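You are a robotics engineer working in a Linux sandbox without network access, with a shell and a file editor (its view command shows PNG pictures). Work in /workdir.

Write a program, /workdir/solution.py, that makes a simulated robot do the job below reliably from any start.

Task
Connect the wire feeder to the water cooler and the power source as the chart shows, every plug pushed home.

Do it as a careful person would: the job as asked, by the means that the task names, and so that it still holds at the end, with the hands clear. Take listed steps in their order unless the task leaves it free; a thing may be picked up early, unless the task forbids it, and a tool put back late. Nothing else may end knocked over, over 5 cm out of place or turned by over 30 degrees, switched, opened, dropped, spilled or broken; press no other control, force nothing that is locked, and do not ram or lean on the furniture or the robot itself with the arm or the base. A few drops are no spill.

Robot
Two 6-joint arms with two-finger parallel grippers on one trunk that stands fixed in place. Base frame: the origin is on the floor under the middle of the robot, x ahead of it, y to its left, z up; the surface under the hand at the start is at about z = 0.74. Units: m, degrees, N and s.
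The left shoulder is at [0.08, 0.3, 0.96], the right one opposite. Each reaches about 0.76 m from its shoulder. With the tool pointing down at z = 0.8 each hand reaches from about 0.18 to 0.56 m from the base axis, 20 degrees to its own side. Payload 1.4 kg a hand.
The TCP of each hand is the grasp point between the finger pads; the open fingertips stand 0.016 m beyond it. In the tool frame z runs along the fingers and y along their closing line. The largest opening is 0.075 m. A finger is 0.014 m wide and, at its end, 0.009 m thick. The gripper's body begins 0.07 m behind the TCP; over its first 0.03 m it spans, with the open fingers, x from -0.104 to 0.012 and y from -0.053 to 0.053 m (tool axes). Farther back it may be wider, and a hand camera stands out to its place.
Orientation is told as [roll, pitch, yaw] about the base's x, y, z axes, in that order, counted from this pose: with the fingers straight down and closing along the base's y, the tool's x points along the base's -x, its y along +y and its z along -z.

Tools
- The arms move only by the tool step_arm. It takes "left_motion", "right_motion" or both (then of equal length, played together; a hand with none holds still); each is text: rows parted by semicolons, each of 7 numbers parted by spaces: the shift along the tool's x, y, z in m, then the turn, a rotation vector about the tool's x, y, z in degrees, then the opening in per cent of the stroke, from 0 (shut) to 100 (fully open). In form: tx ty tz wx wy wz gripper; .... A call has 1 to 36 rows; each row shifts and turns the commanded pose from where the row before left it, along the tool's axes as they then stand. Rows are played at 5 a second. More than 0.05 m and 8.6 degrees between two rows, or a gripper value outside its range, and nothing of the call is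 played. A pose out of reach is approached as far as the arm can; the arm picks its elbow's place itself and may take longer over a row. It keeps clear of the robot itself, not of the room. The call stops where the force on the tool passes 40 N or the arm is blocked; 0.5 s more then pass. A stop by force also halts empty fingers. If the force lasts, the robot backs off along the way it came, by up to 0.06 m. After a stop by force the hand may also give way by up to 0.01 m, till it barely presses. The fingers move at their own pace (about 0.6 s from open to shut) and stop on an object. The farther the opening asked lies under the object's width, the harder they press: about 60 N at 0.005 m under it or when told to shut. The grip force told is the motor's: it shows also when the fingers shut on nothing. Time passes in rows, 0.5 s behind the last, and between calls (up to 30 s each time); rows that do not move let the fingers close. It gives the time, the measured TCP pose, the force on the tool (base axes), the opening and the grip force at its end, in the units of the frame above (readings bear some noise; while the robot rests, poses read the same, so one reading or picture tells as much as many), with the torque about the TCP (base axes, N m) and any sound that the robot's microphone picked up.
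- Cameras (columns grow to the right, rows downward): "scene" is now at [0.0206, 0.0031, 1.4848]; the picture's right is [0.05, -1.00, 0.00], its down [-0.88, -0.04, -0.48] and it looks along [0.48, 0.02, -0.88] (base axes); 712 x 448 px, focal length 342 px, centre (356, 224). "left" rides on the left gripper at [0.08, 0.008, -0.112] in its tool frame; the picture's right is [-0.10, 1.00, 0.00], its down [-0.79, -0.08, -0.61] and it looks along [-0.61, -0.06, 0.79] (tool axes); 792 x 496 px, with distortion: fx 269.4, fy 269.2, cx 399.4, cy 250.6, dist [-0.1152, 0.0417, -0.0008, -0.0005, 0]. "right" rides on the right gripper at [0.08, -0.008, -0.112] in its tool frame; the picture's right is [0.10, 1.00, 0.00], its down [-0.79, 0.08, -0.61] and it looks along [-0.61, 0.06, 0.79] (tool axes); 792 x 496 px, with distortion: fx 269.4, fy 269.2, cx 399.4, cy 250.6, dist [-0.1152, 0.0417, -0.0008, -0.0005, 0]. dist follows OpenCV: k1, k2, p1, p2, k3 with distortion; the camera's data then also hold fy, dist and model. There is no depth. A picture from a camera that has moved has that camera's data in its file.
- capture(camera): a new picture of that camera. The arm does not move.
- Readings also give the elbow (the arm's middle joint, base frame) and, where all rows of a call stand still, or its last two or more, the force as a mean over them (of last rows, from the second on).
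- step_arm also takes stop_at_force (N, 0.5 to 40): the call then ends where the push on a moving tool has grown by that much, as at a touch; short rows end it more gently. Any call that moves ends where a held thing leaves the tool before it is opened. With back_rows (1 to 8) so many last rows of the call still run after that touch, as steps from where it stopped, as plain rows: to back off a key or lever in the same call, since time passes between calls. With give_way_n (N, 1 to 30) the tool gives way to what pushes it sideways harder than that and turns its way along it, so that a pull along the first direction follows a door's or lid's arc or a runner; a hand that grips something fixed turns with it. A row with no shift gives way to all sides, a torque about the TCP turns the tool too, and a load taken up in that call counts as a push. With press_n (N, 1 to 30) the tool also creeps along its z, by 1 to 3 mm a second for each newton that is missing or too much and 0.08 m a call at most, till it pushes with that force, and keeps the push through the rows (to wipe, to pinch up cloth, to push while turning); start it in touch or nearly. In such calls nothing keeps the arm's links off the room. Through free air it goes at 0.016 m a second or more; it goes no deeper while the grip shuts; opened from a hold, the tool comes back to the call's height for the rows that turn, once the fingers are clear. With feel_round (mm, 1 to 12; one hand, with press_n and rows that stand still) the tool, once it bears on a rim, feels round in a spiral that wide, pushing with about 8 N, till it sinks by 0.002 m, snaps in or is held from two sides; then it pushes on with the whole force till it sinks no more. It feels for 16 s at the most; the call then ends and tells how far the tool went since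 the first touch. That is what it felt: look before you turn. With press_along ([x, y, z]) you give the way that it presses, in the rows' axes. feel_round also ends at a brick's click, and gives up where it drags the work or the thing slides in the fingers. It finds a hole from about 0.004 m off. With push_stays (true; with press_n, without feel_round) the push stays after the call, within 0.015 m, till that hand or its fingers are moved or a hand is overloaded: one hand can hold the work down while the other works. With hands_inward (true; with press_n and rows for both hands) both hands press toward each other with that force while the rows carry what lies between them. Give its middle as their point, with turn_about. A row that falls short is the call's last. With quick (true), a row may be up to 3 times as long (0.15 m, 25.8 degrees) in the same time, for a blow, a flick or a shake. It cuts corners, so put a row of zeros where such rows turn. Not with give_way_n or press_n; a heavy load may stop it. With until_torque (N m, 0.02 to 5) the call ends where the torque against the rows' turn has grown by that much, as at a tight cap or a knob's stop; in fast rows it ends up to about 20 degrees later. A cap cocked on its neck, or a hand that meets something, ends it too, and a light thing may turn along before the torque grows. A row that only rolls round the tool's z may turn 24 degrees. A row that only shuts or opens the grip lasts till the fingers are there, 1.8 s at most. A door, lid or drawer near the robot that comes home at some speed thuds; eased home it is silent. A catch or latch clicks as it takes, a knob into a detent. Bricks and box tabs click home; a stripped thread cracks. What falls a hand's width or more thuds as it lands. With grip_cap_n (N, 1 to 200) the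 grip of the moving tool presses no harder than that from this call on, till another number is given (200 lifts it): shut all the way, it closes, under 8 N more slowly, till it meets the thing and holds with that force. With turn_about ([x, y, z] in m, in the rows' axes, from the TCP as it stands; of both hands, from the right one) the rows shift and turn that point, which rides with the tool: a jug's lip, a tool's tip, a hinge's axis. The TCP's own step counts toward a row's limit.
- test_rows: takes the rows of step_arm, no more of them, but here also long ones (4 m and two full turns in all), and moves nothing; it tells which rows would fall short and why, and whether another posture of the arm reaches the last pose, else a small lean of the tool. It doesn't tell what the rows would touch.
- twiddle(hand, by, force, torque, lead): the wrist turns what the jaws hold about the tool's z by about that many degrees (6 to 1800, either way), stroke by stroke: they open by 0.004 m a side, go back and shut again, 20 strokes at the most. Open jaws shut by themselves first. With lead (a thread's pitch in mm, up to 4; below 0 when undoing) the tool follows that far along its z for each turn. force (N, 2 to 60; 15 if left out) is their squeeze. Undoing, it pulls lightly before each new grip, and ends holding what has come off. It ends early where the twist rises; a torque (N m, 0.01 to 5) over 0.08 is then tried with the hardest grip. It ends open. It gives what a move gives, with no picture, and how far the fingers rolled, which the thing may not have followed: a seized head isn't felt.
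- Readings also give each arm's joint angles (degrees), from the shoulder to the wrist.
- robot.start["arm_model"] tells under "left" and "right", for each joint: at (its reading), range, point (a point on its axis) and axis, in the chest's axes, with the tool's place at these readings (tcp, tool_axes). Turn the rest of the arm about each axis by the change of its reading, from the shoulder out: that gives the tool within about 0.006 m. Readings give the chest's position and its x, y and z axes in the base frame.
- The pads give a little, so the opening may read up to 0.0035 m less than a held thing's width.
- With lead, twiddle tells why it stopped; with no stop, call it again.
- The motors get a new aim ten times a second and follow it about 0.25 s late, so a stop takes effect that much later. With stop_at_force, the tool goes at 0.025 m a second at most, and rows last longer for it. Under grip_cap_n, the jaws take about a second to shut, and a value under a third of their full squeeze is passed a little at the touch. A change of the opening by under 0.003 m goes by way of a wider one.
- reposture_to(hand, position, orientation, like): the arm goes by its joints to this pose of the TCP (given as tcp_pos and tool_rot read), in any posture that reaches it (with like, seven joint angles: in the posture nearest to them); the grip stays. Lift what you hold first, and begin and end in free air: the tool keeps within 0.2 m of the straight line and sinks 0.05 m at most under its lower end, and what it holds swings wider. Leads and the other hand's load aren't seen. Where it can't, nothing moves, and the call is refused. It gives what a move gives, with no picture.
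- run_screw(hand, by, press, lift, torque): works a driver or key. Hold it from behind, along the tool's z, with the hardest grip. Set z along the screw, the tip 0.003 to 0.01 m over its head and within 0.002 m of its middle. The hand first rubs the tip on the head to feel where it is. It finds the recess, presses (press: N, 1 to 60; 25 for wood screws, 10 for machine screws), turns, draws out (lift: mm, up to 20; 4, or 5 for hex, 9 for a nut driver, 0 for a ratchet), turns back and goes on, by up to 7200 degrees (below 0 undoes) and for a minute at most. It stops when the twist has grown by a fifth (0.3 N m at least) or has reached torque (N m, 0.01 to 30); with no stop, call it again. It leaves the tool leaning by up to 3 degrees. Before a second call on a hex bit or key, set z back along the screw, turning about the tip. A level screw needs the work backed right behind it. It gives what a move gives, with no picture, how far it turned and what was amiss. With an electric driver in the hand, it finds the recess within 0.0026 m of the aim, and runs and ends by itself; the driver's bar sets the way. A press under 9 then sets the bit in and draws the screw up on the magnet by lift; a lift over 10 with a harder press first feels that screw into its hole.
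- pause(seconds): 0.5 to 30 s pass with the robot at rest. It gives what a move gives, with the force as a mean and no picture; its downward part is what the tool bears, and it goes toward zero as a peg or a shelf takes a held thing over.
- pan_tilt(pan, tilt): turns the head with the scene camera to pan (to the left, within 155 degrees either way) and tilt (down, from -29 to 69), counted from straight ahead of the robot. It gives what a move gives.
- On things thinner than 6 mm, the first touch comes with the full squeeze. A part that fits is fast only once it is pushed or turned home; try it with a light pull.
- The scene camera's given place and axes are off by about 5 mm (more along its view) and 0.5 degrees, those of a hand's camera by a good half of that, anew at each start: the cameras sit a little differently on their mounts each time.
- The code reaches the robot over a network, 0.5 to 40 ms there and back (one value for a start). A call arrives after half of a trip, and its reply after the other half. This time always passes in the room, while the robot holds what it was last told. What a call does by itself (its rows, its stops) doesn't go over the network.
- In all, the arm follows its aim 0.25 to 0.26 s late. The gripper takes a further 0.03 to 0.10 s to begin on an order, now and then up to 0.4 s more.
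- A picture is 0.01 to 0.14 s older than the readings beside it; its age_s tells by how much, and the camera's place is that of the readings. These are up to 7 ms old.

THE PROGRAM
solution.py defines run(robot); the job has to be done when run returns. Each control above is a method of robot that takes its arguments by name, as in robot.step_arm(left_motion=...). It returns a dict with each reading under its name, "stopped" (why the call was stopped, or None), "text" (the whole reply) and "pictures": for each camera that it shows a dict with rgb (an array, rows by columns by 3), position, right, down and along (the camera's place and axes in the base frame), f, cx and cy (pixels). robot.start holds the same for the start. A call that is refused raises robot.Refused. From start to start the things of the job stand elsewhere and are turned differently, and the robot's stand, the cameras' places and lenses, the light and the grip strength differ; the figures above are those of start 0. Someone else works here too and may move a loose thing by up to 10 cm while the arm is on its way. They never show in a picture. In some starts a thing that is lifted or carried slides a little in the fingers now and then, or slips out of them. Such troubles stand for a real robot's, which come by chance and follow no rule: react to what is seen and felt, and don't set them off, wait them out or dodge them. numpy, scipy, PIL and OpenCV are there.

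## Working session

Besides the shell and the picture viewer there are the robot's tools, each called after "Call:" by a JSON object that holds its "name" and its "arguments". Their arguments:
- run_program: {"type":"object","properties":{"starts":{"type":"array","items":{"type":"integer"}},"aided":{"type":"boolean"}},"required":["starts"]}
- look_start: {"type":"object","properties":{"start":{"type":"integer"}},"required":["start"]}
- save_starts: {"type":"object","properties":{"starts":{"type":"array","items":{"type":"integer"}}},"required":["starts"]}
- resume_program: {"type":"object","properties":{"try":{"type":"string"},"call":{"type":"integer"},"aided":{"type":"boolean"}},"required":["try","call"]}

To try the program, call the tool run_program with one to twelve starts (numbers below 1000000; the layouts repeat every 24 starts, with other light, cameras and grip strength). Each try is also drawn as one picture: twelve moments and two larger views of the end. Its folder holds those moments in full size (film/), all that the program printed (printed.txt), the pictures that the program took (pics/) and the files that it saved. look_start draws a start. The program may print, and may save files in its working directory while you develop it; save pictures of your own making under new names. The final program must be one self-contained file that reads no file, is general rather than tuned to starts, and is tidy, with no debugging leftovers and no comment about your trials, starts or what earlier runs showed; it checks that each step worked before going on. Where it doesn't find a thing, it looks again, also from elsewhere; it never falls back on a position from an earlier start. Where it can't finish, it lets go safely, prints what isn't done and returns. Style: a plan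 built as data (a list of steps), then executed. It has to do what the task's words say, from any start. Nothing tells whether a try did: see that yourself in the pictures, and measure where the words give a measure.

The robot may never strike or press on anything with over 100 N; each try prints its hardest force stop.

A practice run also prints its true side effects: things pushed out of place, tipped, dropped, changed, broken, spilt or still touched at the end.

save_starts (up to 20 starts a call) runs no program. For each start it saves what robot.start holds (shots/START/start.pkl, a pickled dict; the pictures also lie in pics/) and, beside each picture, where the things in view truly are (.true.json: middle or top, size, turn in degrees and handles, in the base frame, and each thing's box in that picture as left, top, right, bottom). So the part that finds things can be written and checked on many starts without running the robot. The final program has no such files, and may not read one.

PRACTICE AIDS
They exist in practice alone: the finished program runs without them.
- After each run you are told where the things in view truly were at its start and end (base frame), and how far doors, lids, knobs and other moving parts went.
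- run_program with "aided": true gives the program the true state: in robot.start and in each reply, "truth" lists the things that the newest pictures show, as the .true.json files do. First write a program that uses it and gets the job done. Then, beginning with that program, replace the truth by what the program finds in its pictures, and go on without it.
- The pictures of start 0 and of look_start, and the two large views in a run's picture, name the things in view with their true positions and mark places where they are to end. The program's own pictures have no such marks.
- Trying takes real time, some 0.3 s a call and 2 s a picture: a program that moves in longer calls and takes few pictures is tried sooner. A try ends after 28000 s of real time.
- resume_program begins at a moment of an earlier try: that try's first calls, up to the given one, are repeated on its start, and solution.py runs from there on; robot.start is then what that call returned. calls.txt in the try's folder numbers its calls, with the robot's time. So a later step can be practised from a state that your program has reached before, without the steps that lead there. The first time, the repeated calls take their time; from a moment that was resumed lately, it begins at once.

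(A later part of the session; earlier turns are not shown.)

```bash
cd /workdir; wc -l src/*.py; cat src/p1*.py src/p2*.py
```

```text
   317 src/p1_model.py
   189 src/p2_view.py
   242 src/p3_calib.py
   278 src/p4_leads.py
   275 src/p5_motion.py
   366 src/p6_holds.py
   548 src/p7_job.py
  2215 total
"""Connect the wire feeder to the water cooler and the power source as the chart shows.

The job is a list of steps (see make_plan), one for each plug. Lengths are in metres and angles in
radians. The arms' readings are some degrees off, so every picture of the machines' front panels
also refines a calibration, and all planning is done in the calibrated frame.
"""
from contextlib import suppress
from dataclasses import dataclass, field, replace

import cv2
import numpy as np
from scipy.sparse.csgraph import dijkstra
from scipy.spatial.transform import Rotation

MM = 1e-3
DEG = np.pi / 180
UP = np.array([0.0, 0.0, 1.0])

# ------------------------------------------------------------------------------ the things

TABLE = 0.74
SOCKET_ROW = TABLE + 0.055
WALL = 0.32  # from the middle of the cooler to the bench's left end

# The chart: each lead joins two sockets, which are ringed in its colour.
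CHART = {
    "blue": (("feeder", "IN"), ("cooler", "OUT")),
    "red": (("feeder", "OUT"), ("cooler", "IN")),
    "green": (("feeder", "GAS"), ("power", "GAS")),
    "grey": (("feeder", "CTRL"), ("power", "CTRL")),
    "black": (("feeder", "PLUS"), ("power", "PLUS")),
}


@dataclass
class Design:
    """A machine. Places on its front panel are in mm: to the right of its middle, and above its
    lower row of sockets."""
    width: float
    depth: float
    top: float
    paint: str
    sockets: dict
    screws: tuple
    band: tuple
    prints: tuple = ()
    knobs: tuple = ()


MACHINES = {
    "cooler": Design(0.17, 0.24, 0.94, "blue", {"blue": (-40, 0), "red": (40, 0)},
                     screws=(72, -33, 99.5), band=(-78, 78, 111, 137),
                     prints=tuple((-56, 56, v - 2.3, v + 2.3) for v in (56, 65, 74.2, 83.3, 92.3))),
    "feeder": Design(0.29, 0.27, 0.94, "",
                     {"blue": (-110, 0), "red": (-55, 60), "green": (0, 0), "grey": (55, 60),
                      "black": (110, 0)},
                     screws=(131, -33, 99), band=(-136.5, 136.5, 110, 136.5)),
    "power": Design(0.20, 0.30, 0.96, "red", {"green": (-62, 0), "grey": (0, 60), "black": (62, 0)},
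                    screws=(86, -33, 118), band=(-92, 92, 127.7, 155),
                    prints=((-75.6, -31.4, 95.3, 116.4),), knobs=((56, 103),)),
}
RING_RADIUS = 19.3 * MM


@dataclass
class Lead:
    """A lead and how its plugs are held. The parts of a plug run from its tip backward, each as
    (start, end, radius at the start, radius at the end, look) in mm; the last is the cable."""
    parts: tuple
    radius: float
    pin: float
    hold_at: float
    lean: float

    @property
    def length(self):
        return self.parts[-1][0] * MM

    @property
    def body(self):
        """From where to where, behind the tip, the plug's thickest part runs."""
        return np.array(max(self.parts, key=lambda part: part[2])[:2]) * MM

    @property
    def cable_radius(self):
        return self.parts[-1][2] * MM

    @property
    def look(self):
        return self.parts[-1][4]


def hose(colour):
    return Lead(((0, 14, 3.5, 3.5, "brass"), (14, 23, 8.3, 8.3, "brass"), (23, 56, 9, 9, colour),
                 (56, 68, 4.5, 4.5, colour)), 9 * MM, 14 * MM, 53 * MM, 47 * DEG)


LEADS = {
    "blue": hose("blue"),
    "red": hose("red"),
    "green": hose("green"),
    "grey": Lead(((0, 14, 8.5, 8.5, "neutral"), (14, 46, 11.7, 11.7, "light"), (46, 62, 8.5, 6, "dark"),
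                  (62, 74, 4.5, 4.5, "light")), 12 * MM, 14 * MM, 50 * MM, 48.5 * DEG),
    "black": Lead(((0, 20, 6, 6, "brass"), (20, 64, 12.5, 12.5, "dark"), (64, 82, 9.7, 6.5, "dark"),
                   (82, 94, 5, 5, "dark")), 13 * MM, 20 * MM, 62 * MM, 46 * DEG),
}
CABLE_LENGTH = 0.444
STIFF_END = 0.04  # so much of a cable goes straight on from where it is held
BEND_LENGTH = 0.105  # along so much of a hanging cable its slant falls to a third

# ------------------------------------------------------------------------------ geometry


def unit(v):
    return v / np.linalg.norm(v, axis=-1, keepdims=True)


def wrapped(angle):
    return (angle + np.pi) % (2 * np.pi) - np.pi


def spin(axis, angle):
    """Rotation matrices about one coordinate axis."""
    angle = np.asarray(angle, float)
    i, j = (axis + 1) % 3, (axis + 2) % 3
    m = np.zeros(angle.shape + (3, 3))
    m[..., axis, axis] = 1
    m[..., i, i] = m[..., j, j] = np.cos(angle)
    m[..., j, i] = np.sin(angle)
    m[..., i, j] = -np.sin(angle)
    return m


def turn(vector):
    return Rotation.from_rotvec(vector).as_matrix()


def turn_vector(matrix):
    return Rotation.from_matrix(matrix).as_rotvec()


def apply(axes, v):
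    return (axes @ np.asarray(v, float)[..., None])[..., 0]


def grid(*ranges):
    """All combinations of the given values, one to a row."""
    return np.stack(np.meshgrid(*ranges, indexing="ij"), -1).reshape(-1, len(ranges))


@dataclass
class Pose:
    """A place and three axes (the matrix's columns), or an array of them."""
    at: np.ndarray
    axes: np.ndarray

    def __post_init__(self):
        if self.at.shape != self.axes.shape[:-1]:
            shape = np.broadcast_shapes(self.at.shape, self.axes.shape[:-1])
            self.at, self.axes = np.broadcast_to(self.at, shape), np.broadcast_to(self.axes, shape + (3,))

    def __matmul__(self, other):
        return Pose(self.at + apply(self.axes, other.at), self.axes @ other.axes)

    def __getitem__(self, index):
        return Pose(self.at[index], self.axes[index])

    def inverse(self):
        back = np.swapaxes(self.axes, -1, -2)
        return Pose(-apply(back, self.at), back)

    def points(self, local):
        return self.at[..., None, :] + np.asarray(local, float) @ np.swapaxes(self.axes, -1, -2)

    def moved(self, shift):
        return Pose(self.at + shift, self.axes)

    def nudged(self, twist):
        """Shifted and turned by six numbers in its own axes."""
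        return self @ Pose(np.asarray(twist, float)[..., :3], turn(np.asarray(twist, float)[..., 3:]))

    def toward(self, other, share):
        share = np.asarray(share, float)[..., None]
        return Pose(self.at + share * (other.at - self.at),
                    self.axes @ turn(share * turn_vector(self.axes.T @ other.axes)))

    @property
    def ahead(self):
        return self.axes[..., 0]

    @property
    def heading(self):
        return np.arctan2(self.axes[..., 1, 0], self.axes[..., 0, 0])


def distances(points, others):
    """From each point to each of the others."""
    squares = np.square(points).sum(-1)[..., None] + np.square(others).sum(-1) - 2 * points @ others.T
    return np.sqrt(squares.clip(0))


def level(x, y, z, heading):
    x, y, z, heading = np.broadcast_arrays(x, y, z, heading)
    return Pose(np.stack([x, y, z], -1).astype(float), spin(2, heading))


def on_panel(places):
    """Panel places (mm) in the panel's frame, whose x points into the machine."""
    places = np.asarray(places, float) * MM
    return np.stack([0 * places[..., 0], -places[..., 0], places[..., 1]], -1)


def tool_axes(heading, lean, roll=0.0):
    """Fingers down, leaning toward the heading and rolled about it; the jaws close across it."""
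    return spin(2, heading) @ spin(0, roll) @ spin(1, np.pi - np.asarray(lean, float))


@dataclass
class Box:
    pose: Pose
    low: tuple
    high: tuple

    def distance(self, points):
        middle, half = np.add(self.high, self.low) / 2, np.subtract(self.high, self.low) / 2
        out = np.abs((points - self.pose.at) @ self.pose.axes - middle) - half
        return np.linalg.norm(np.maximum(out, 0), axis=-1) + np.minimum(out.max(-1), 0)

    def hit_by(self, origin, rays):
        """How far each ray goes before it enters the box (infinite if it misses)."""
        origin = (origin - self.pose.at) @ self.pose.axes
        rays = rays @ self.pose.axes + 1e-9
        a, b = (self.low - origin) / rays, (self.high - origin) / rays
        enter, leave = np.minimum(a, b).max(-1), np.maximum(a, b).min(-1)
        return np.where((enter < leave) & (enter > 0), enter, np.inf)


# ------------------------------------------------------------------------------ the robot

SIDES = {"left": 1, "right": -1}
STROKE = 0.075
UPPER_ARM, FOREARM, FOREARM_BEND, WRIST_LINK = 0.26405, 0.25224, 13.76 * DEG, 0.0741
WRIST_TO_TCP = np.array([0.0441, 0.0, 0.1662])
JOINT_RANGE = np.array([[-140, 140], [-88, 118], [21, 175], [-88, 88], [2, 178], [-118, 118]]) * DEG
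JOINT_STIFFNESS = np.array([400, 400, 400, 20, 20, 20])
BASE = level(0, 0, 0, 0)
TRUNK = (Box(BASE, (-0.09, -0.44, 0.805), (0.16, 0.44, 0.862)),
         Box(BASE, (-0.12, -0.12, 0.0), (0.10, 0.12, 0.81)),
         Box(BASE, (-0.12, -0.05, 0.86), (0.03, 0.05, 1.40)))
SHOULDERS = tuple(Box(level(0.06, 0.3 * way, 0.86, 0), (-0.05, -0.05, 0), (0.06, 0.05, 0.1)) for way in (-1, 1))

# Balls (x, y, z, radius in mm, tool frame) that fill one finger, from its pad, and the gripper.
FINGER_BALLS = MM * np.array([
    (0, 4, 11, 7), (-2, 7, -10, 9), (-22, 6, -10, 8), (-4, 12, -36, 12), (-28, 12, -36, 12),
    (-50, 8, -34, 9), (-1, 17, -56, 9), (-45, 17, -56, 9), (-70, 8, -47, 8), (-93, 5, -56, 8),
    (-93, 18, -56, 8)])
GRIPPER_BALLS = MM * np.array(
    [(x, y, -74, 11) for x in (-6, -35, -64, -92) for y in (-43, -15, 15, 43)]
    + [(-88, 0, -92, 16), (-44, 0, -105, 30), (-44, 0, -140, 30), (-44, 0, -175, 30),
       (20, 0, -118, 8), (50, 0, -118, 8), (85, 0, -118, 16)])
WRIST_BALLS = MM * np.array(
    [(x, 22 * np.cos(a), 22 * np.sin(a), 16) for x in (-60, -88) for a in np.arange(6) * np.pi / 3]
    + [(-45, 0, -40, 22), (0, -15, -74, 36), (0, 15, -74, 36)])


def skeleton(side, q):
    """The shoulder, the forearm's frame at the elbow, the wrist's frame and the tool."""
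    q1, q2, q3, q4, q5, q6 = np.moveaxis(np.asarray(q, float), -1, 0)
    plane = spin(2, -q1)
    shoulder = np.array([0.06, 0.3 * SIDES[side], 0.96]) + 0.02 * plane[..., 0]
    elbow = Pose(shoulder + UPPER_ARM * (plane @ spin(1, q2))[..., 2], plane @ spin(1, q2 + q3))
    wrist_axes = plane @ spin(1, q2 + q3 + q4)
    wrist = Pose(elbow.at + FOREARM * (plane @ spin(1, q2 + q3 - FOREARM_BEND))[..., 2]
                 + WRIST_LINK * wrist_axes[..., 2], wrist_axes)
    axes = wrist_axes @ spin(0, np.pi / 2 - q5) @ spin(2, -q6)
    return shoulder, elbow, wrist, Pose(wrist.at + axes @ WRIST_TO_TCP, axes)


def forward(side, q):
    return skeleton(side, q)[-1]


def backward(side, tool):
    """The joint angles for a tool pose, elbow up. Where it is too far away, the elbow is stretched beyond its range."""
    wrist = tool.at - tool.axes @ WRIST_TO_TCP - [0.06, 0.3 * SIDES[side], 0.96]
    azimuth = np.arctan2(wrist[..., 1], wrist[..., 0])
    m = spin(2, -azimuth) @ tool.axes
    pitch = np.arctan2(m[..., 0, 2], m[..., 2, 2])
    out = np.hypot(wrist[..., 0], wrist[..., 1]) - 0.02 - WRIST_LINK * np.sin(pitch)
    up = wrist[..., 2] - WRIST_LINK * np.cos(pitch)
    bend = np.arccos(np.clip((out ** 2 + up ** 2 - UPPER_ARM ** 2 - FOREARM ** 2) / (2 * UPPER_ARM * FOREARM), -1, 1))
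    q2 = np.arctan2(out, up) - np.arctan2(FOREARM * np.sin(bend), UPPER_ARM + FOREARM * np.cos(bend))
    q3 = bend + FOREARM_BEND
    return np.stack([-azimuth, q2, q3, wrapped(pitch - q2 - q3), np.pi / 2 + np.arcsin(np.clip(m[..., 1, 2], -1, 1)),
                     -np.arctan2(m[..., 1, 0], m[..., 1, 1])], -1)


def overstretched(q):
    return q[..., 2] < FOREARM_BEND + 1e-6


def hand_balls(opening):
    finger = FINGER_BALLS + [0, opening / 2, 0, 0]
    return np.vstack([finger, finger * [1, -1, 1, 1], GRIPPER_BALLS])


def arm_balls(side, q, opening):
    """Centres and radii of balls that fill an arm: the hand's first, the upper arm's last."""
    shoulder, elbow, wrist, tool = skeleton(side, q)
    hand = hand_balls(opening)
    forearm = [(-0.06, 0, z) for z in (0.2, 0.15, 0.1, 0.05)] + [(-0.02, 0, 0)]
    upper = shoulder[..., None, :] + np.array([[0.8], [0.6], [0.4], [0.2]]) * (elbow.at - shoulder)[..., None, :]
    centres = [tool.points(hand[:, :3]), wrist.points(WRIST_BALLS[:, :3]), elbow.points(forearm), upper]
    radii = [hand[:, 3], WRIST_BALLS[:, 3], [0.035, 0.035, 0.038, 0.055, 0.068], [0.04] * 4]
    return np.concatenate(centres, -2), np.concatenate(radii)


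# ------------------------------------------------------------------------------ pictures

# Corners (mm, tool frame, from the pad) of the two convex pieces of a finger, and of the gripper.
FINGER_PIECES = MM * np.array([
    [(-7, 0, 14), (6, 0, 15), (6, 3, 15), (-7, 3, 14), (-26, 0, -14), (7, 0, -14), (7, 7, -14), (-26, 7, -14)],
    [(-26, 0, -14), (7, 0, -14), (7, 7, -14), (-26, 7, -14), (-55, 0, -56), (9, 0, -56), (9, 26, -56), (-55, 26, -56)]])
GRIPPER_PIECES = MM * np.array([grid((-60, 8), (-46, 46), (-86, -66)), grid((-75, -14), (-32, 32), (-170, -84))])
FINGER_OUTLINE = MM * np.array([(-38.5, 0, -32), (-7, 0, 13.8), (6, 0, 14.6), (6, 2.7, 14.6), (7, 6.9, -13.6),
                                (7.5, 18.2, -42)])
RANDOM = np.random.default_rng(0)


def sample(image, uv):
    uv = np.asarray(uv, np.float32)
    flat = uv.reshape(-1, 2)
    rows = np.resize(flat, (-(-len(flat) // 1024), 1024, 2))
    out = cv2.remap(image, rows, None, cv2.INTER_LINEAR, borderMode=cv2.BORDER_REPLICATE)
    return out.reshape((-1,) + image.shape[2:])[:len(flat)].reshape(uv.shape[:-1] + image.shape[2:])


def ramp(value, low, high):
    return np.clip((value - low) / (high - low), 0, 1)


def smooth(image, reach):
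    small = cv2.resize(image, None, fx=0.25, fy=0.25, interpolation=cv2.INTER_AREA)
    return cv2.resize(cv2.GaussianBlur(small, (0, 0), reach / 4), image.shape[::-1])


def fill_hull(mask, uv, value=1):
    hull = cv2.convexHull(np.rint(np.clip(uv, -4000, 4000) * 16).astype(np.int32))
    cv2.fillConvexPoly(mask, hull, value, cv2.LINE_8, 4)


class View:
    """A picture with its camera's lens and pose (x right, y down, z along the view)."""

    def __init__(self, camera, picture):
        self.camera = camera
        self.rgb = np.asarray(picture["rgb"], np.float32)
        self.size = np.array(self.rgb.shape[1::-1])
        self.focal = np.array([picture["f"], picture.get("fy", picture["f"])])
        self.centre = np.array([picture["cx"], picture["cy"]]) - 0.5
        self.lens = np.array(picture.get("dist", np.zeros(5)), float)
        axes = np.array([picture["right"], picture["down"], picture["along"]], float).T
        self.read = self.pose = Pose(np.array(picture["position"], float), Rotation.from_matrix(axes).as_matrix())
        self.shade = cv2.GaussianBlur(np.log(self.rgb.min(2) + 25), (0, 0), 0.7)
        self.robot = np.zeros(self.rgb.shape[:2], np.uint8)
        self.looks = {}

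    def pixels(self, local):
        """Where points given in the camera's frame fall, and whether that is inside the picture."""
        flat = local[..., :2] / np.maximum(local[..., 2:], 0.005)
        r2 = np.minimum((flat ** 2).sum(-1, keepdims=True), 5)
        k1, k2, p1, p2 = self.lens[:4]
        skew = np.array([p2, p1])
        bent = flat * (1 + k1 * r2 + k2 * r2 ** 2 + 2 * (flat @ skew)[..., None]) + skew * r2
        uv = bent * self.focal + self.centre
        return uv, (local[..., 2] > 0.02) & (uv > 2).all(-1) & (uv < self.size - 3).all(-1)

    def project(self, points):
        return self.pixels((points - self.pose.at) @ self.pose.axes)

    def rays_at(self, uv):
        matrix = np.array([[self.focal[0], 0, self.centre[0]], [0, self.focal[1], self.centre[1]], [0, 0, 1]])
        flat = cv2.undistortPoints(np.asarray(uv, float).reshape(-1, 1, 2), matrix, self.lens).reshape(uv.shape)
        return np.concatenate([flat, np.ones_like(flat[..., :1])], -1) @ self.pose.axes.T

    def rays(self, step):
        """The direction of every step-th pixel's ray."""
        return self.rays_at(np.dstack(np.meshgrid(*((np.arange(n // step) + 0.5) * step - 0.5 for n in self.size))))

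    def enlarged(self, small):
        return cv2.resize(small.astype(np.uint8), tuple(int(n) for n in self.size), interpolation=cv2.INTER_NEAREST)

    def mark_hand(self, mount, opening):
        """Marks the pixels that the camera's own gripper covers."""
        finger = FINGER_PIECES + [0, opening / 2, 0]
        for piece in [*finger, *(finger * [1, -1, 1]), *GRIPPER_PIECES]:
            fill_hull(self.robot, self.pixels((piece - mount.at) @ mount.axes)[0])

    def mark_balls(self, centres, radii):
        local = (centres - self.pose.at) @ self.pose.axes
        for uv, depth, radius in zip(self.pixels(local)[0], local[:, 2], radii):
            if depth > 0.05 and np.abs(uv).max() < 2000:
                cv2.circle(self.robot, (int(uv[0]), int(uv[1])), int(self.focal[0] * radius / depth), 1, -1)

    def mark_trunk(self):
        rays = self.rays(2)
        self.robot |= self.enlarged(np.any([box.hit_by(self.pose.at, rays) < np.inf for box in TRUNK[:2]], 0))

    def classify(self):
        """For each look a map from 0 to 1, judged against the colour of the wooden bench."""
        logs = np.log(cv2.GaussianBlur(self.rgb, (0, 0), 0.6) + 10)
        tint = np.dstack([logs[..., 0] - logs[..., 1], logs[..., 2] - logs[..., 1], logs[..., 1]])
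        rays = self.rays(4)
        ground = self.pose.at + rays * ((TABLE - self.pose.at[2]) / np.minimum(rays[..., 2:], -1e-3))
        near = (np.hypot(ground[..., 0] - 0.3, ground[..., 1]) < 0.55) & (self.robot[2::4, 2::4] == 0)
        bench = tint[2::4, 2::4][near if near.sum() > 200 else self.robot[2::4, 2::4] == 0]
        wood = np.array([0.17, -0.28, 5.0])
        for width in (0.15, 0.1, 0.06):
            close = np.hypot(*(bench - wood)[:, :2].T) < width
            if close.sum() > 20:
                wood = np.median(bench[close], 0)
        red, blue, bright = np.moveaxis(tint - wood.astype(np.float32), -1, 0)
        woody = ramp(np.hypot(red, blue), 0.17, 0.08)
        reach = self.focal[0] * (0.025 if self.camera == "scene" else 0.06)
        bright = bright - smooth(bright * woody ** 4, reach) / (smooth(woody ** 4, reach) + 0.01)
        speck = cv2.getStructuringElement(cv2.MORPH_ELLIPSE, (5, 5))
        bluish = ramp(blue - 0.5 * red, 0.38, 0.72) * ramp(red, -0.1, -0.25)
        colourless = ramp(np.hypot(red + 0.1, blue - 0.15), 0.3, 0.2) * ramp(cv2.dilate(bluish, speck), 0.7, 0.3)
        neutral = colourless * ramp(blue - red - 0.25 * np.minimum(bright + 0.2, 0), 0.07, 0.22)
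        dark = cv2.morphologyEx(ramp(bright, -0.05, -0.3) * neutral, cv2.MORPH_CLOSE, speck)
        self.looks = {
            "red": ramp(red, 0.2, 0.6) * ramp(blue, -0.45, -0.2),
            "green": ramp(red + 0.5 * blue, -0.2, -0.55) * ramp(red, -0.2, -0.45) * ramp(blue, 0.2, 0.0),
            "blue": bluish,
            "brass": ramp(blue, -0.08, -0.3) * ramp(np.abs(red), 0.45, 0.25),
            "light": neutral * (1 - dark),
            "dark": neutral * dark,
            "neutral": neutral,
            "wood": woody * ramp(bright, -0.9, -0.55),
        }
        contrast = self.shade - smooth(self.shade, reach)
        self.looks.update(paper=ramp(contrast, -0.05, 0.2), ink=ramp(contrast, -0.05, -0.4))

    def evidence(self, hidden, doubt):
        """For each look, a map that is positive where a pixel has it and 0 where it is hidden."""
        return {look: np.where(hidden, np.float32(0), share - doubt) for look, share in self.looks.items()}


def climb(score, starts, spread, rounds=7, keep=12, brood=25):
    """Searches for the highest score, from many starts and then ever closer round the best."""
    crowd = np.atleast_2d(starts)
    for shrink in 0.65 ** np.arange(rounds):
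        best = crowd[np.argsort(-score(crowd))[:keep]]
        young = np.repeat(best, brood * keep // len(best), 0)
        crowd = np.vstack([best, young + shrink * RANDOM.normal(size=young.shape) * spread])
    marks = score(crowd)
    return crowd[np.argmax(marks)], marks.max()


def outline(corners, step):
    """Points along a line through the corners, each with a second one a little farther on."""
    points = []
    for a, b in zip(corners[:-1], corners[1:]):
        count = max(1, round(np.linalg.norm(b - a) / step))
        at = a + (np.arange(count)[:, None] + 0.5) / count * (b - a)
        points.append(np.stack([at, at + 0.01 * step * unit(b - a)], 1))
    return np.vstack(points)


def edge_normals(view, edges):
    """The edges' pixels, the normals from their dark side to their bright side, and which are in view."""
    uv, inside = view.pixels(edges)
    along = unit(uv[:, 1] - uv[:, 0] + 1e-12)
    return uv[:, 0], np.stack([-along[:, 1], along[:, 0]], -1), inside[:, 0]


def fit_edges(view, edges_at, information, x, spans, hidden=None):
    """Finds the x that lays the model edges_at(x) on the picture's edges; x's prior is about zero.

    Returns x, the information on it, and the numbers of edge points that match and that are in view.
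    """
    for span in spans:
        uv, normal, usable = edge_normals(view, edges_at(x))
        if hidden is not None:
            usable &= sample(hidden, uv) == 0
        offsets = np.arange(-span - 1, span + 1.01, 0.5)
        profile = sample(view.shade, uv[:, None] + normal[:, None] * offsets[:, None])
        rise, offsets = profile[:, 2:] - profile[:, :-2], offsets[2:-2]
        peak = np.argmax(rise[:, 1:-1] * np.exp(-0.5 * (offsets / span) ** 2), 1)
        before, top, after = (rise[np.arange(len(uv)), peak + k] for k in range(3))
        found = usable & (top > 0.04) & (top >= before) & (top >= after)
        shift = offsets[peak] + 0.25 * (before - after) / np.minimum(before - 2 * top + after, -1e-6)

        def misfit(at):
            return (((view.pixels(edges_at(at)[:, 0])[0] - uv) * normal).sum(1) - shift)[found]

        error = misfit(x)
        slope = np.stack([(misfit(x + 1e-5 * e) - error) / 1e-5 for e in np.eye(len(x))], 1)
        for _ in range(4):
            weight = 0.5 / (1 + (error / (0.4 * span)) ** 2) ** 2
            total = information + slope.T @ (slope * weight[:, None])
            step = np.linalg.solve(total, -slope.T @ (weight * error) - information @ x)
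            x, error = x + step, error + slope @ step
    return x, total, int((np.abs(error) < 0.9).sum()), int(usable.sum())
```

```bash
cd /workdir; cat src/p3*.py
```

```text
# ------------------------------------------------------------------------------ machines and calibration


def panel_edges(design):
    """The dark-to-bright edges on a front panel, as pairs of points in the panel's frame."""
    def circle(u, v, radius, count):
        angle = 2 * np.pi * (np.arange(count)[:, None] + [0, 0.01]) / count
        return on_panel(np.stack([u + radius * np.cos(angle), v + radius * np.sin(angle)], -1))

    def line(*corners):
        return outline(on_panel(corners), 8 * MM)

    across, low, high = design.screws
    edges = [circle(u, v, RING_RADIUS / MM, 24) for u, v in design.sockets.values()]
    edges += [circle(u, v, 3.3, 8) for u in (-across, across) for v in (low, high)]
    edges += [line((a, c), (b, c), (b, d), (a, d), (a, c)) for a, b, c, d in design.prints]
    a, b, c, _ = design.band
    edges.append(line((a, c), (b, c)))
    if design.paint:
        edges.append(line((a, c), (b, c), (b, -39), (a, -39), (a, c))[round((b - a) / 8):])
    return np.vstack(edges)


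def panel_probes(design, from_above):
    """Points on a machine, in its panel's frame, by the look that they have."""
    probes = {look: [] for look in ("blue", "red", "green", "ink", "paper")}
    for colour, place in design.sockets.items():
        if colour != "grey":
            probes[colour if colour != "black" else "ink"] += list(on_panel(place + grid((-9, 9), (-9, 9))))
    a, b, c, d = design.band
    probes["ink"] += list(on_panel(grid(np.linspace(a + 6, b - 6, 6), [c + 3, d - 3])))
    probes["paper"] += list(on_panel(grid(np.linspace(a + 15, b - 15, 5), [-29])))
    probes["paper"] += list(on_panel(grid([a + 8, b - 8], [30, 70])))
    if from_above and design.paint:
        half = design.width / 2 - 0.02
        probes[design.paint] += list(grid((0.02, 0.08, 0.14), (-half, half), [design.top - SOCKET_ROW]))
    return {look: np.array(points) for look, points in probes.items() if points}


EDGES = {name: panel_edges(design) for name, design in MACHINES.items()}


def machine_match(view, name, evidence, panels):
    """How much the picture looks like a machine with its panel at these poses in the camera's frame."""
    total = 0
    for look, points in panel_probes(MACHINES[name], view.camera == "scene").items():
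        uv, inside = view.pixels(panels.points(points))
        total = total + (sample(evidence[look], uv) * inside).sum(-1)
    return total


class Calibration:
    """A Kalman filter for the machines' places and for the errors of the cameras and the joints.

    An arm's errors are those of its six joints, and that of its hand's place in the first posture.
    """

    SLOTS = {"cooler": slice(0, 3), "feeder": slice(3, 6), "power": slice(6, 9), "scene": slice(9, 15),
             "left": slice(15, 24), "right": slice(24, 33)}
    MACHINE_SPREAD = [0.02, 0.02, 5 * DEG]
    SCENE_SPREAD = [0.004, 0.004, 0.008, 0.6 * DEG, 0.6 * DEG, 0.6 * DEG]
    ARM_SAG = [0, 0.5 * DEG, 0.7 * DEG, 0, 0, 0, 0.001, 0, -0.002]
    ARM_SPREAD = [0.5 * DEG, 0.5 * DEG, 0.6 * DEG, 3 * DEG, 2 * DEG, 3.5 * DEG, 0.003, 0.003, 0.003]
    ARM_TILT = spin(1, -0.9 * DEG)
    PICTURE_SPREAD = [0.0012] * 3 + [0.35 * DEG] * 3
    MOUNT_SPREAD = np.array([0.003, 0.003, 0.005, 0.2 * DEG, 0.2 * DEG, 0.2 * DEG])

    def __init__(self, first_tools, mounts):
        self.first_tool = dict(first_tools)
        self.first_joints = {side: backward(side, tool) for side, tool in first_tools.items()}
        self.told_mount, self.mount = dict(mounts), dict(mounts)
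        self.state = np.r_[np.zeros(15), self.ARM_SAG * 2]
        self.covariance = np.diag(np.square(self.MACHINE_SPREAD * 3 + self.SCENE_SPREAD + self.ARM_SPREAD * 2))

    def panel(self, name, state=None):
        x, y, heading = (self.state if state is None else state)[self.SLOTS[name]]
        return level(x, y, SOCKET_ROW, heading)

    @property
    def front(self):
        """The frame of the bench: in front of the feeder's middle, in line with the cooler's panel."""
        feeder, cooler = self.panel("feeder"), self.panel("cooler")
        middle = feeder.toward(cooler, 0.5)
        return middle @ level((middle.inverse() @ cooler).at[0], (middle.inverse() @ feeder).at[1], 0, 0)

    def socket(self, name, colour):
        """The socket's mouth; x points into it."""
        return self.panel(name) @ Pose(on_panel(MACHINES[name].sockets[colour]), np.eye(3))

    def stand(self, side, state=None):
        """The frame in which an arm's model holds."""
        error = (self.state if state is None else state)[self.SLOTS[side]]
        hand = forward(side, self.first_joints[side] + error[:6]).at
        return Pose(self.first_tool[side].at + error[6:] - self.ARM_TILT @ hand, self.ARM_TILT)

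    def true_joints(self, side, read, state=None):
        return backward(side, read) + (self.state if state is None else state)[self.SLOTS[side]][:6]

    def read_joints(self, side, q):
        return q - self.state[self.SLOTS[side]][:6]

    def tool(self, side, q, state=None):
        return self.stand(side, state) @ forward(side, q)

    def joints(self, side, tool):
        return backward(side, self.stand(side).inverse() @ tool)

    def true_tool(self, side, read, state=None):
        return self.tool(side, self.true_joints(side, read, state), state)

    def read_tool(self, side, tool):
        return forward(side, self.read_joints(side, self.joints(side, tool)))

    def balls(self, side, q, opening):
        centres, radii = arm_balls(side, q, opening)
        return self.stand(side).points(centres), radii

    def camera(self, view, state=None):
        side = view.camera
        if side == "scene":
            return view.read.nudged((self.state if state is None else state)[self.SLOTS[side]])
        return self.true_tool(side, view.read @ self.told_mount[side].inverse(), state) @ self.mount[side]

    def fit_mount(self, view, opening):
        """Finds where a hand's camera really sits from the outline of its open fingers."""
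        finger = outline(FINGER_OUTLINE + [0, opening / 2, 0], 3.5 * MM)
        edges = np.vstack([finger[:, ::-1], finger * [1, -1, 1]])
        told = self.told_mount[view.camera]

        def edges_at(x):
            mount = told.nudged(x)
            return (edges - mount.at) @ mount.axes

        fits = [fit_edges(view, edges_at, np.diag(self.MOUNT_SPREAD ** -2), np.r_[x, y, 0, 0, 0, 0], (8, 6, 4, 3, 2))
                for x, y in grid((-0.002, 0.002), (-0.002, 0.002))]
        x, _, matched, _ = max(fits, key=lambda fit: fit[2])
        if matched > 0.6 * len(edges):
            self.mount[view.camera] = told.nudged(x)
        return matched > 0.6 * len(edges)

    def find_machines(self, view):
        """Looks anew, in the head camera's picture, for each machine that is not where it is thought to be."""
        evidence = view.evidence(view.robot, 0.2)
        into_camera = view.pose.inverse()
        shares = []
        for name, way in (("feeder", 0), ("cooler", 1), ("power", -1)):
            def panel_at(x):
                return into_camera @ level(x[..., 0], x[..., 1], SOCKET_ROW, x[..., 2])

            def score(x):
                return machine_match(view, name, evidence, panel_at(x))

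            def fitted(place):
                x, _, matched, _ = fit_edges(view, lambda x: panel_at(place + x).points(EDGES[name]),
                                             np.diag(np.power(self.MACHINE_SPREAD, -2)), np.zeros(3), (4, 3, 2, 2), view.robot)
                return matched / len(EDGES[name]), place + x

            slot = self.SLOTS[name]
            share = fitted(self.state[slot])[0]
            if share < 0.6:
                starts = self.places_beside_feeder(name, way) if way else grid(
                    np.arange(0.2, 0.75, 0.012), np.arange(-0.55, 0.55, 0.015), np.arange(-60, 61, 8) * DEG)
                best = starts[np.argsort(-score(starts))[:60]]
                guesses = [climb(score, some, [0.008, 0.008, 3 * DEG])[0] for some in (best, *best[::12])]
                better, place = max(map(fitted, guesses), key=lambda fit: fit[0])
                if better > 1.2 * share:
                    share, self.state[slot] = better, place
                    self.covariance[slot], self.covariance[:, slot] = 0, 0
                    self.covariance[slot, slot] = np.diag(np.square(self.MACHINE_SPREAD))
            shares.append(share)
        return shares

    def places_beside_feeder(self, name, way):
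        feeder = self.panel("feeder")
        apart = (MACHINES["feeder"].width + MACHINES[name].width) / 2
        near = grid(np.arange(-0.12, 0.12, 0.008), way * (apart + np.arange(0, 0.18, 0.008)), np.arange(-24, 25, 4) * DEG)
        return np.column_stack([feeder.points(near * [1, 1, 0])[:, :2], near[:, 2] + feeder.heading])

    def update(self, view, hidden, wide=False):
        """Fits the panels in a picture. On success the picture's pose and the calibration are corrected."""
        spread = np.array(self.PICTURE_SPREAD) * (0.3 if view.camera == "scene" else 3 if wide else 1)
        prior = np.diag(np.r_[np.zeros(33), spread ** 2])
        prior[:33, :33] = self.covariance
        view.pose = self.camera(view)
        shown = {}
        for name, edges in EDGES.items():
            panel = self.panel(name)
            facing = unit(panel.points(edges[:, 0]) - view.pose.at) @ panel.ahead > 0.2
            shown[name] = edges[facing & (view.project(panel.points(edges[:, 0]))[1] | wide)]
        if sum(len(edges) for edges in shown.values()) < 40:
            return False

        def camera_at(x):
            return self.camera(view, self.state + x[:33]).nudged(x[33:])

        def edges_at(x):
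            back = camera_at(x).inverse()
            return np.vstack([(back @ self.panel(name, self.state + x[:33])).points(edges)
                              for name, edges in shown.items()])

        start = self.rough_fit(view, camera_at, prior) if wide else np.zeros(39)
        spans = (4, 3, 3, 2, 2) if view.camera == "scene" else (10, 8, 6, 4, 3, 2, 2)
        x, information, matched, visible = fit_edges(view, edges_at, np.linalg.inv(prior), start, spans, hidden)
        if matched < max(30, 0.4 * visible) or x @ np.linalg.solve(prior, x) > 60:
            return False
        view.pose = camera_at(x)
        self.state = self.state + x[:33]
        self.covariance = np.linalg.inv(information)[:33, :33] + np.diag([0.0003 ** 2] * 33)
        return True

    def rough_fit(self, view, camera_at, prior):
        """A first guess for update from the panels' colours, while the joints' errors are still unknown."""
        back = view.pose.inverse()
        changes = [back @ camera_at(1e-5 * e) for e in np.eye(39)]
        slope = np.array([np.r_[change.at, turn_vector(change.axes)] for change in changes]).T / 1e-5
        root = np.linalg.cholesky(slope @ prior @ slope.T)
        evidence = view.evidence(view.robot, 0.2)

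        def score(x):
            cameras = view.pose.nudged(x @ root.T).inverse()
            return (sum(machine_match(view, name, evidence, cameras @ self.panel(name)) for name in MACHINES)
                    - 0.3 * (x ** 2).sum(1))

        best, _ = climb(score, 1.3 * RANDOM.normal(size=(3000, 6)), 0.35, rounds=9, brood=40)
        return prior @ slope.T @ np.linalg.solve(root.T, best)

    def boxes(self, seated):
        """The machines with their handles and knobs, and the plugs that sit in them with the start of their cables."""
        boxes = []
        for colour, name in seated:
            lead = LEADS[colour]
            boxes.append(Box(self.socket(name, colour), (lead.pin - lead.length - STIFF_END, -lead.radius, -lead.radius),
                             (0, lead.radius, lead.radius)))
        for name, design in MACHINES.items():
            panel, half, top = self.panel(name), design.width / 2, design.top - SOCKET_ROW
            boxes.append(Box(panel, (0, -half, -0.1), (design.depth, half, top)))
            boxes.append(Box(panel, (0.04, -0.015, top), (design.depth - 0.04, 0.015, top + 0.045)))
            for knob in on_panel(design.knobs) if design.knobs else ():
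                boxes.append(Box(panel, knob - [0.022, 0.017, 0.017], knob + [0, 0.017, 0.017]))
        return boxes
```

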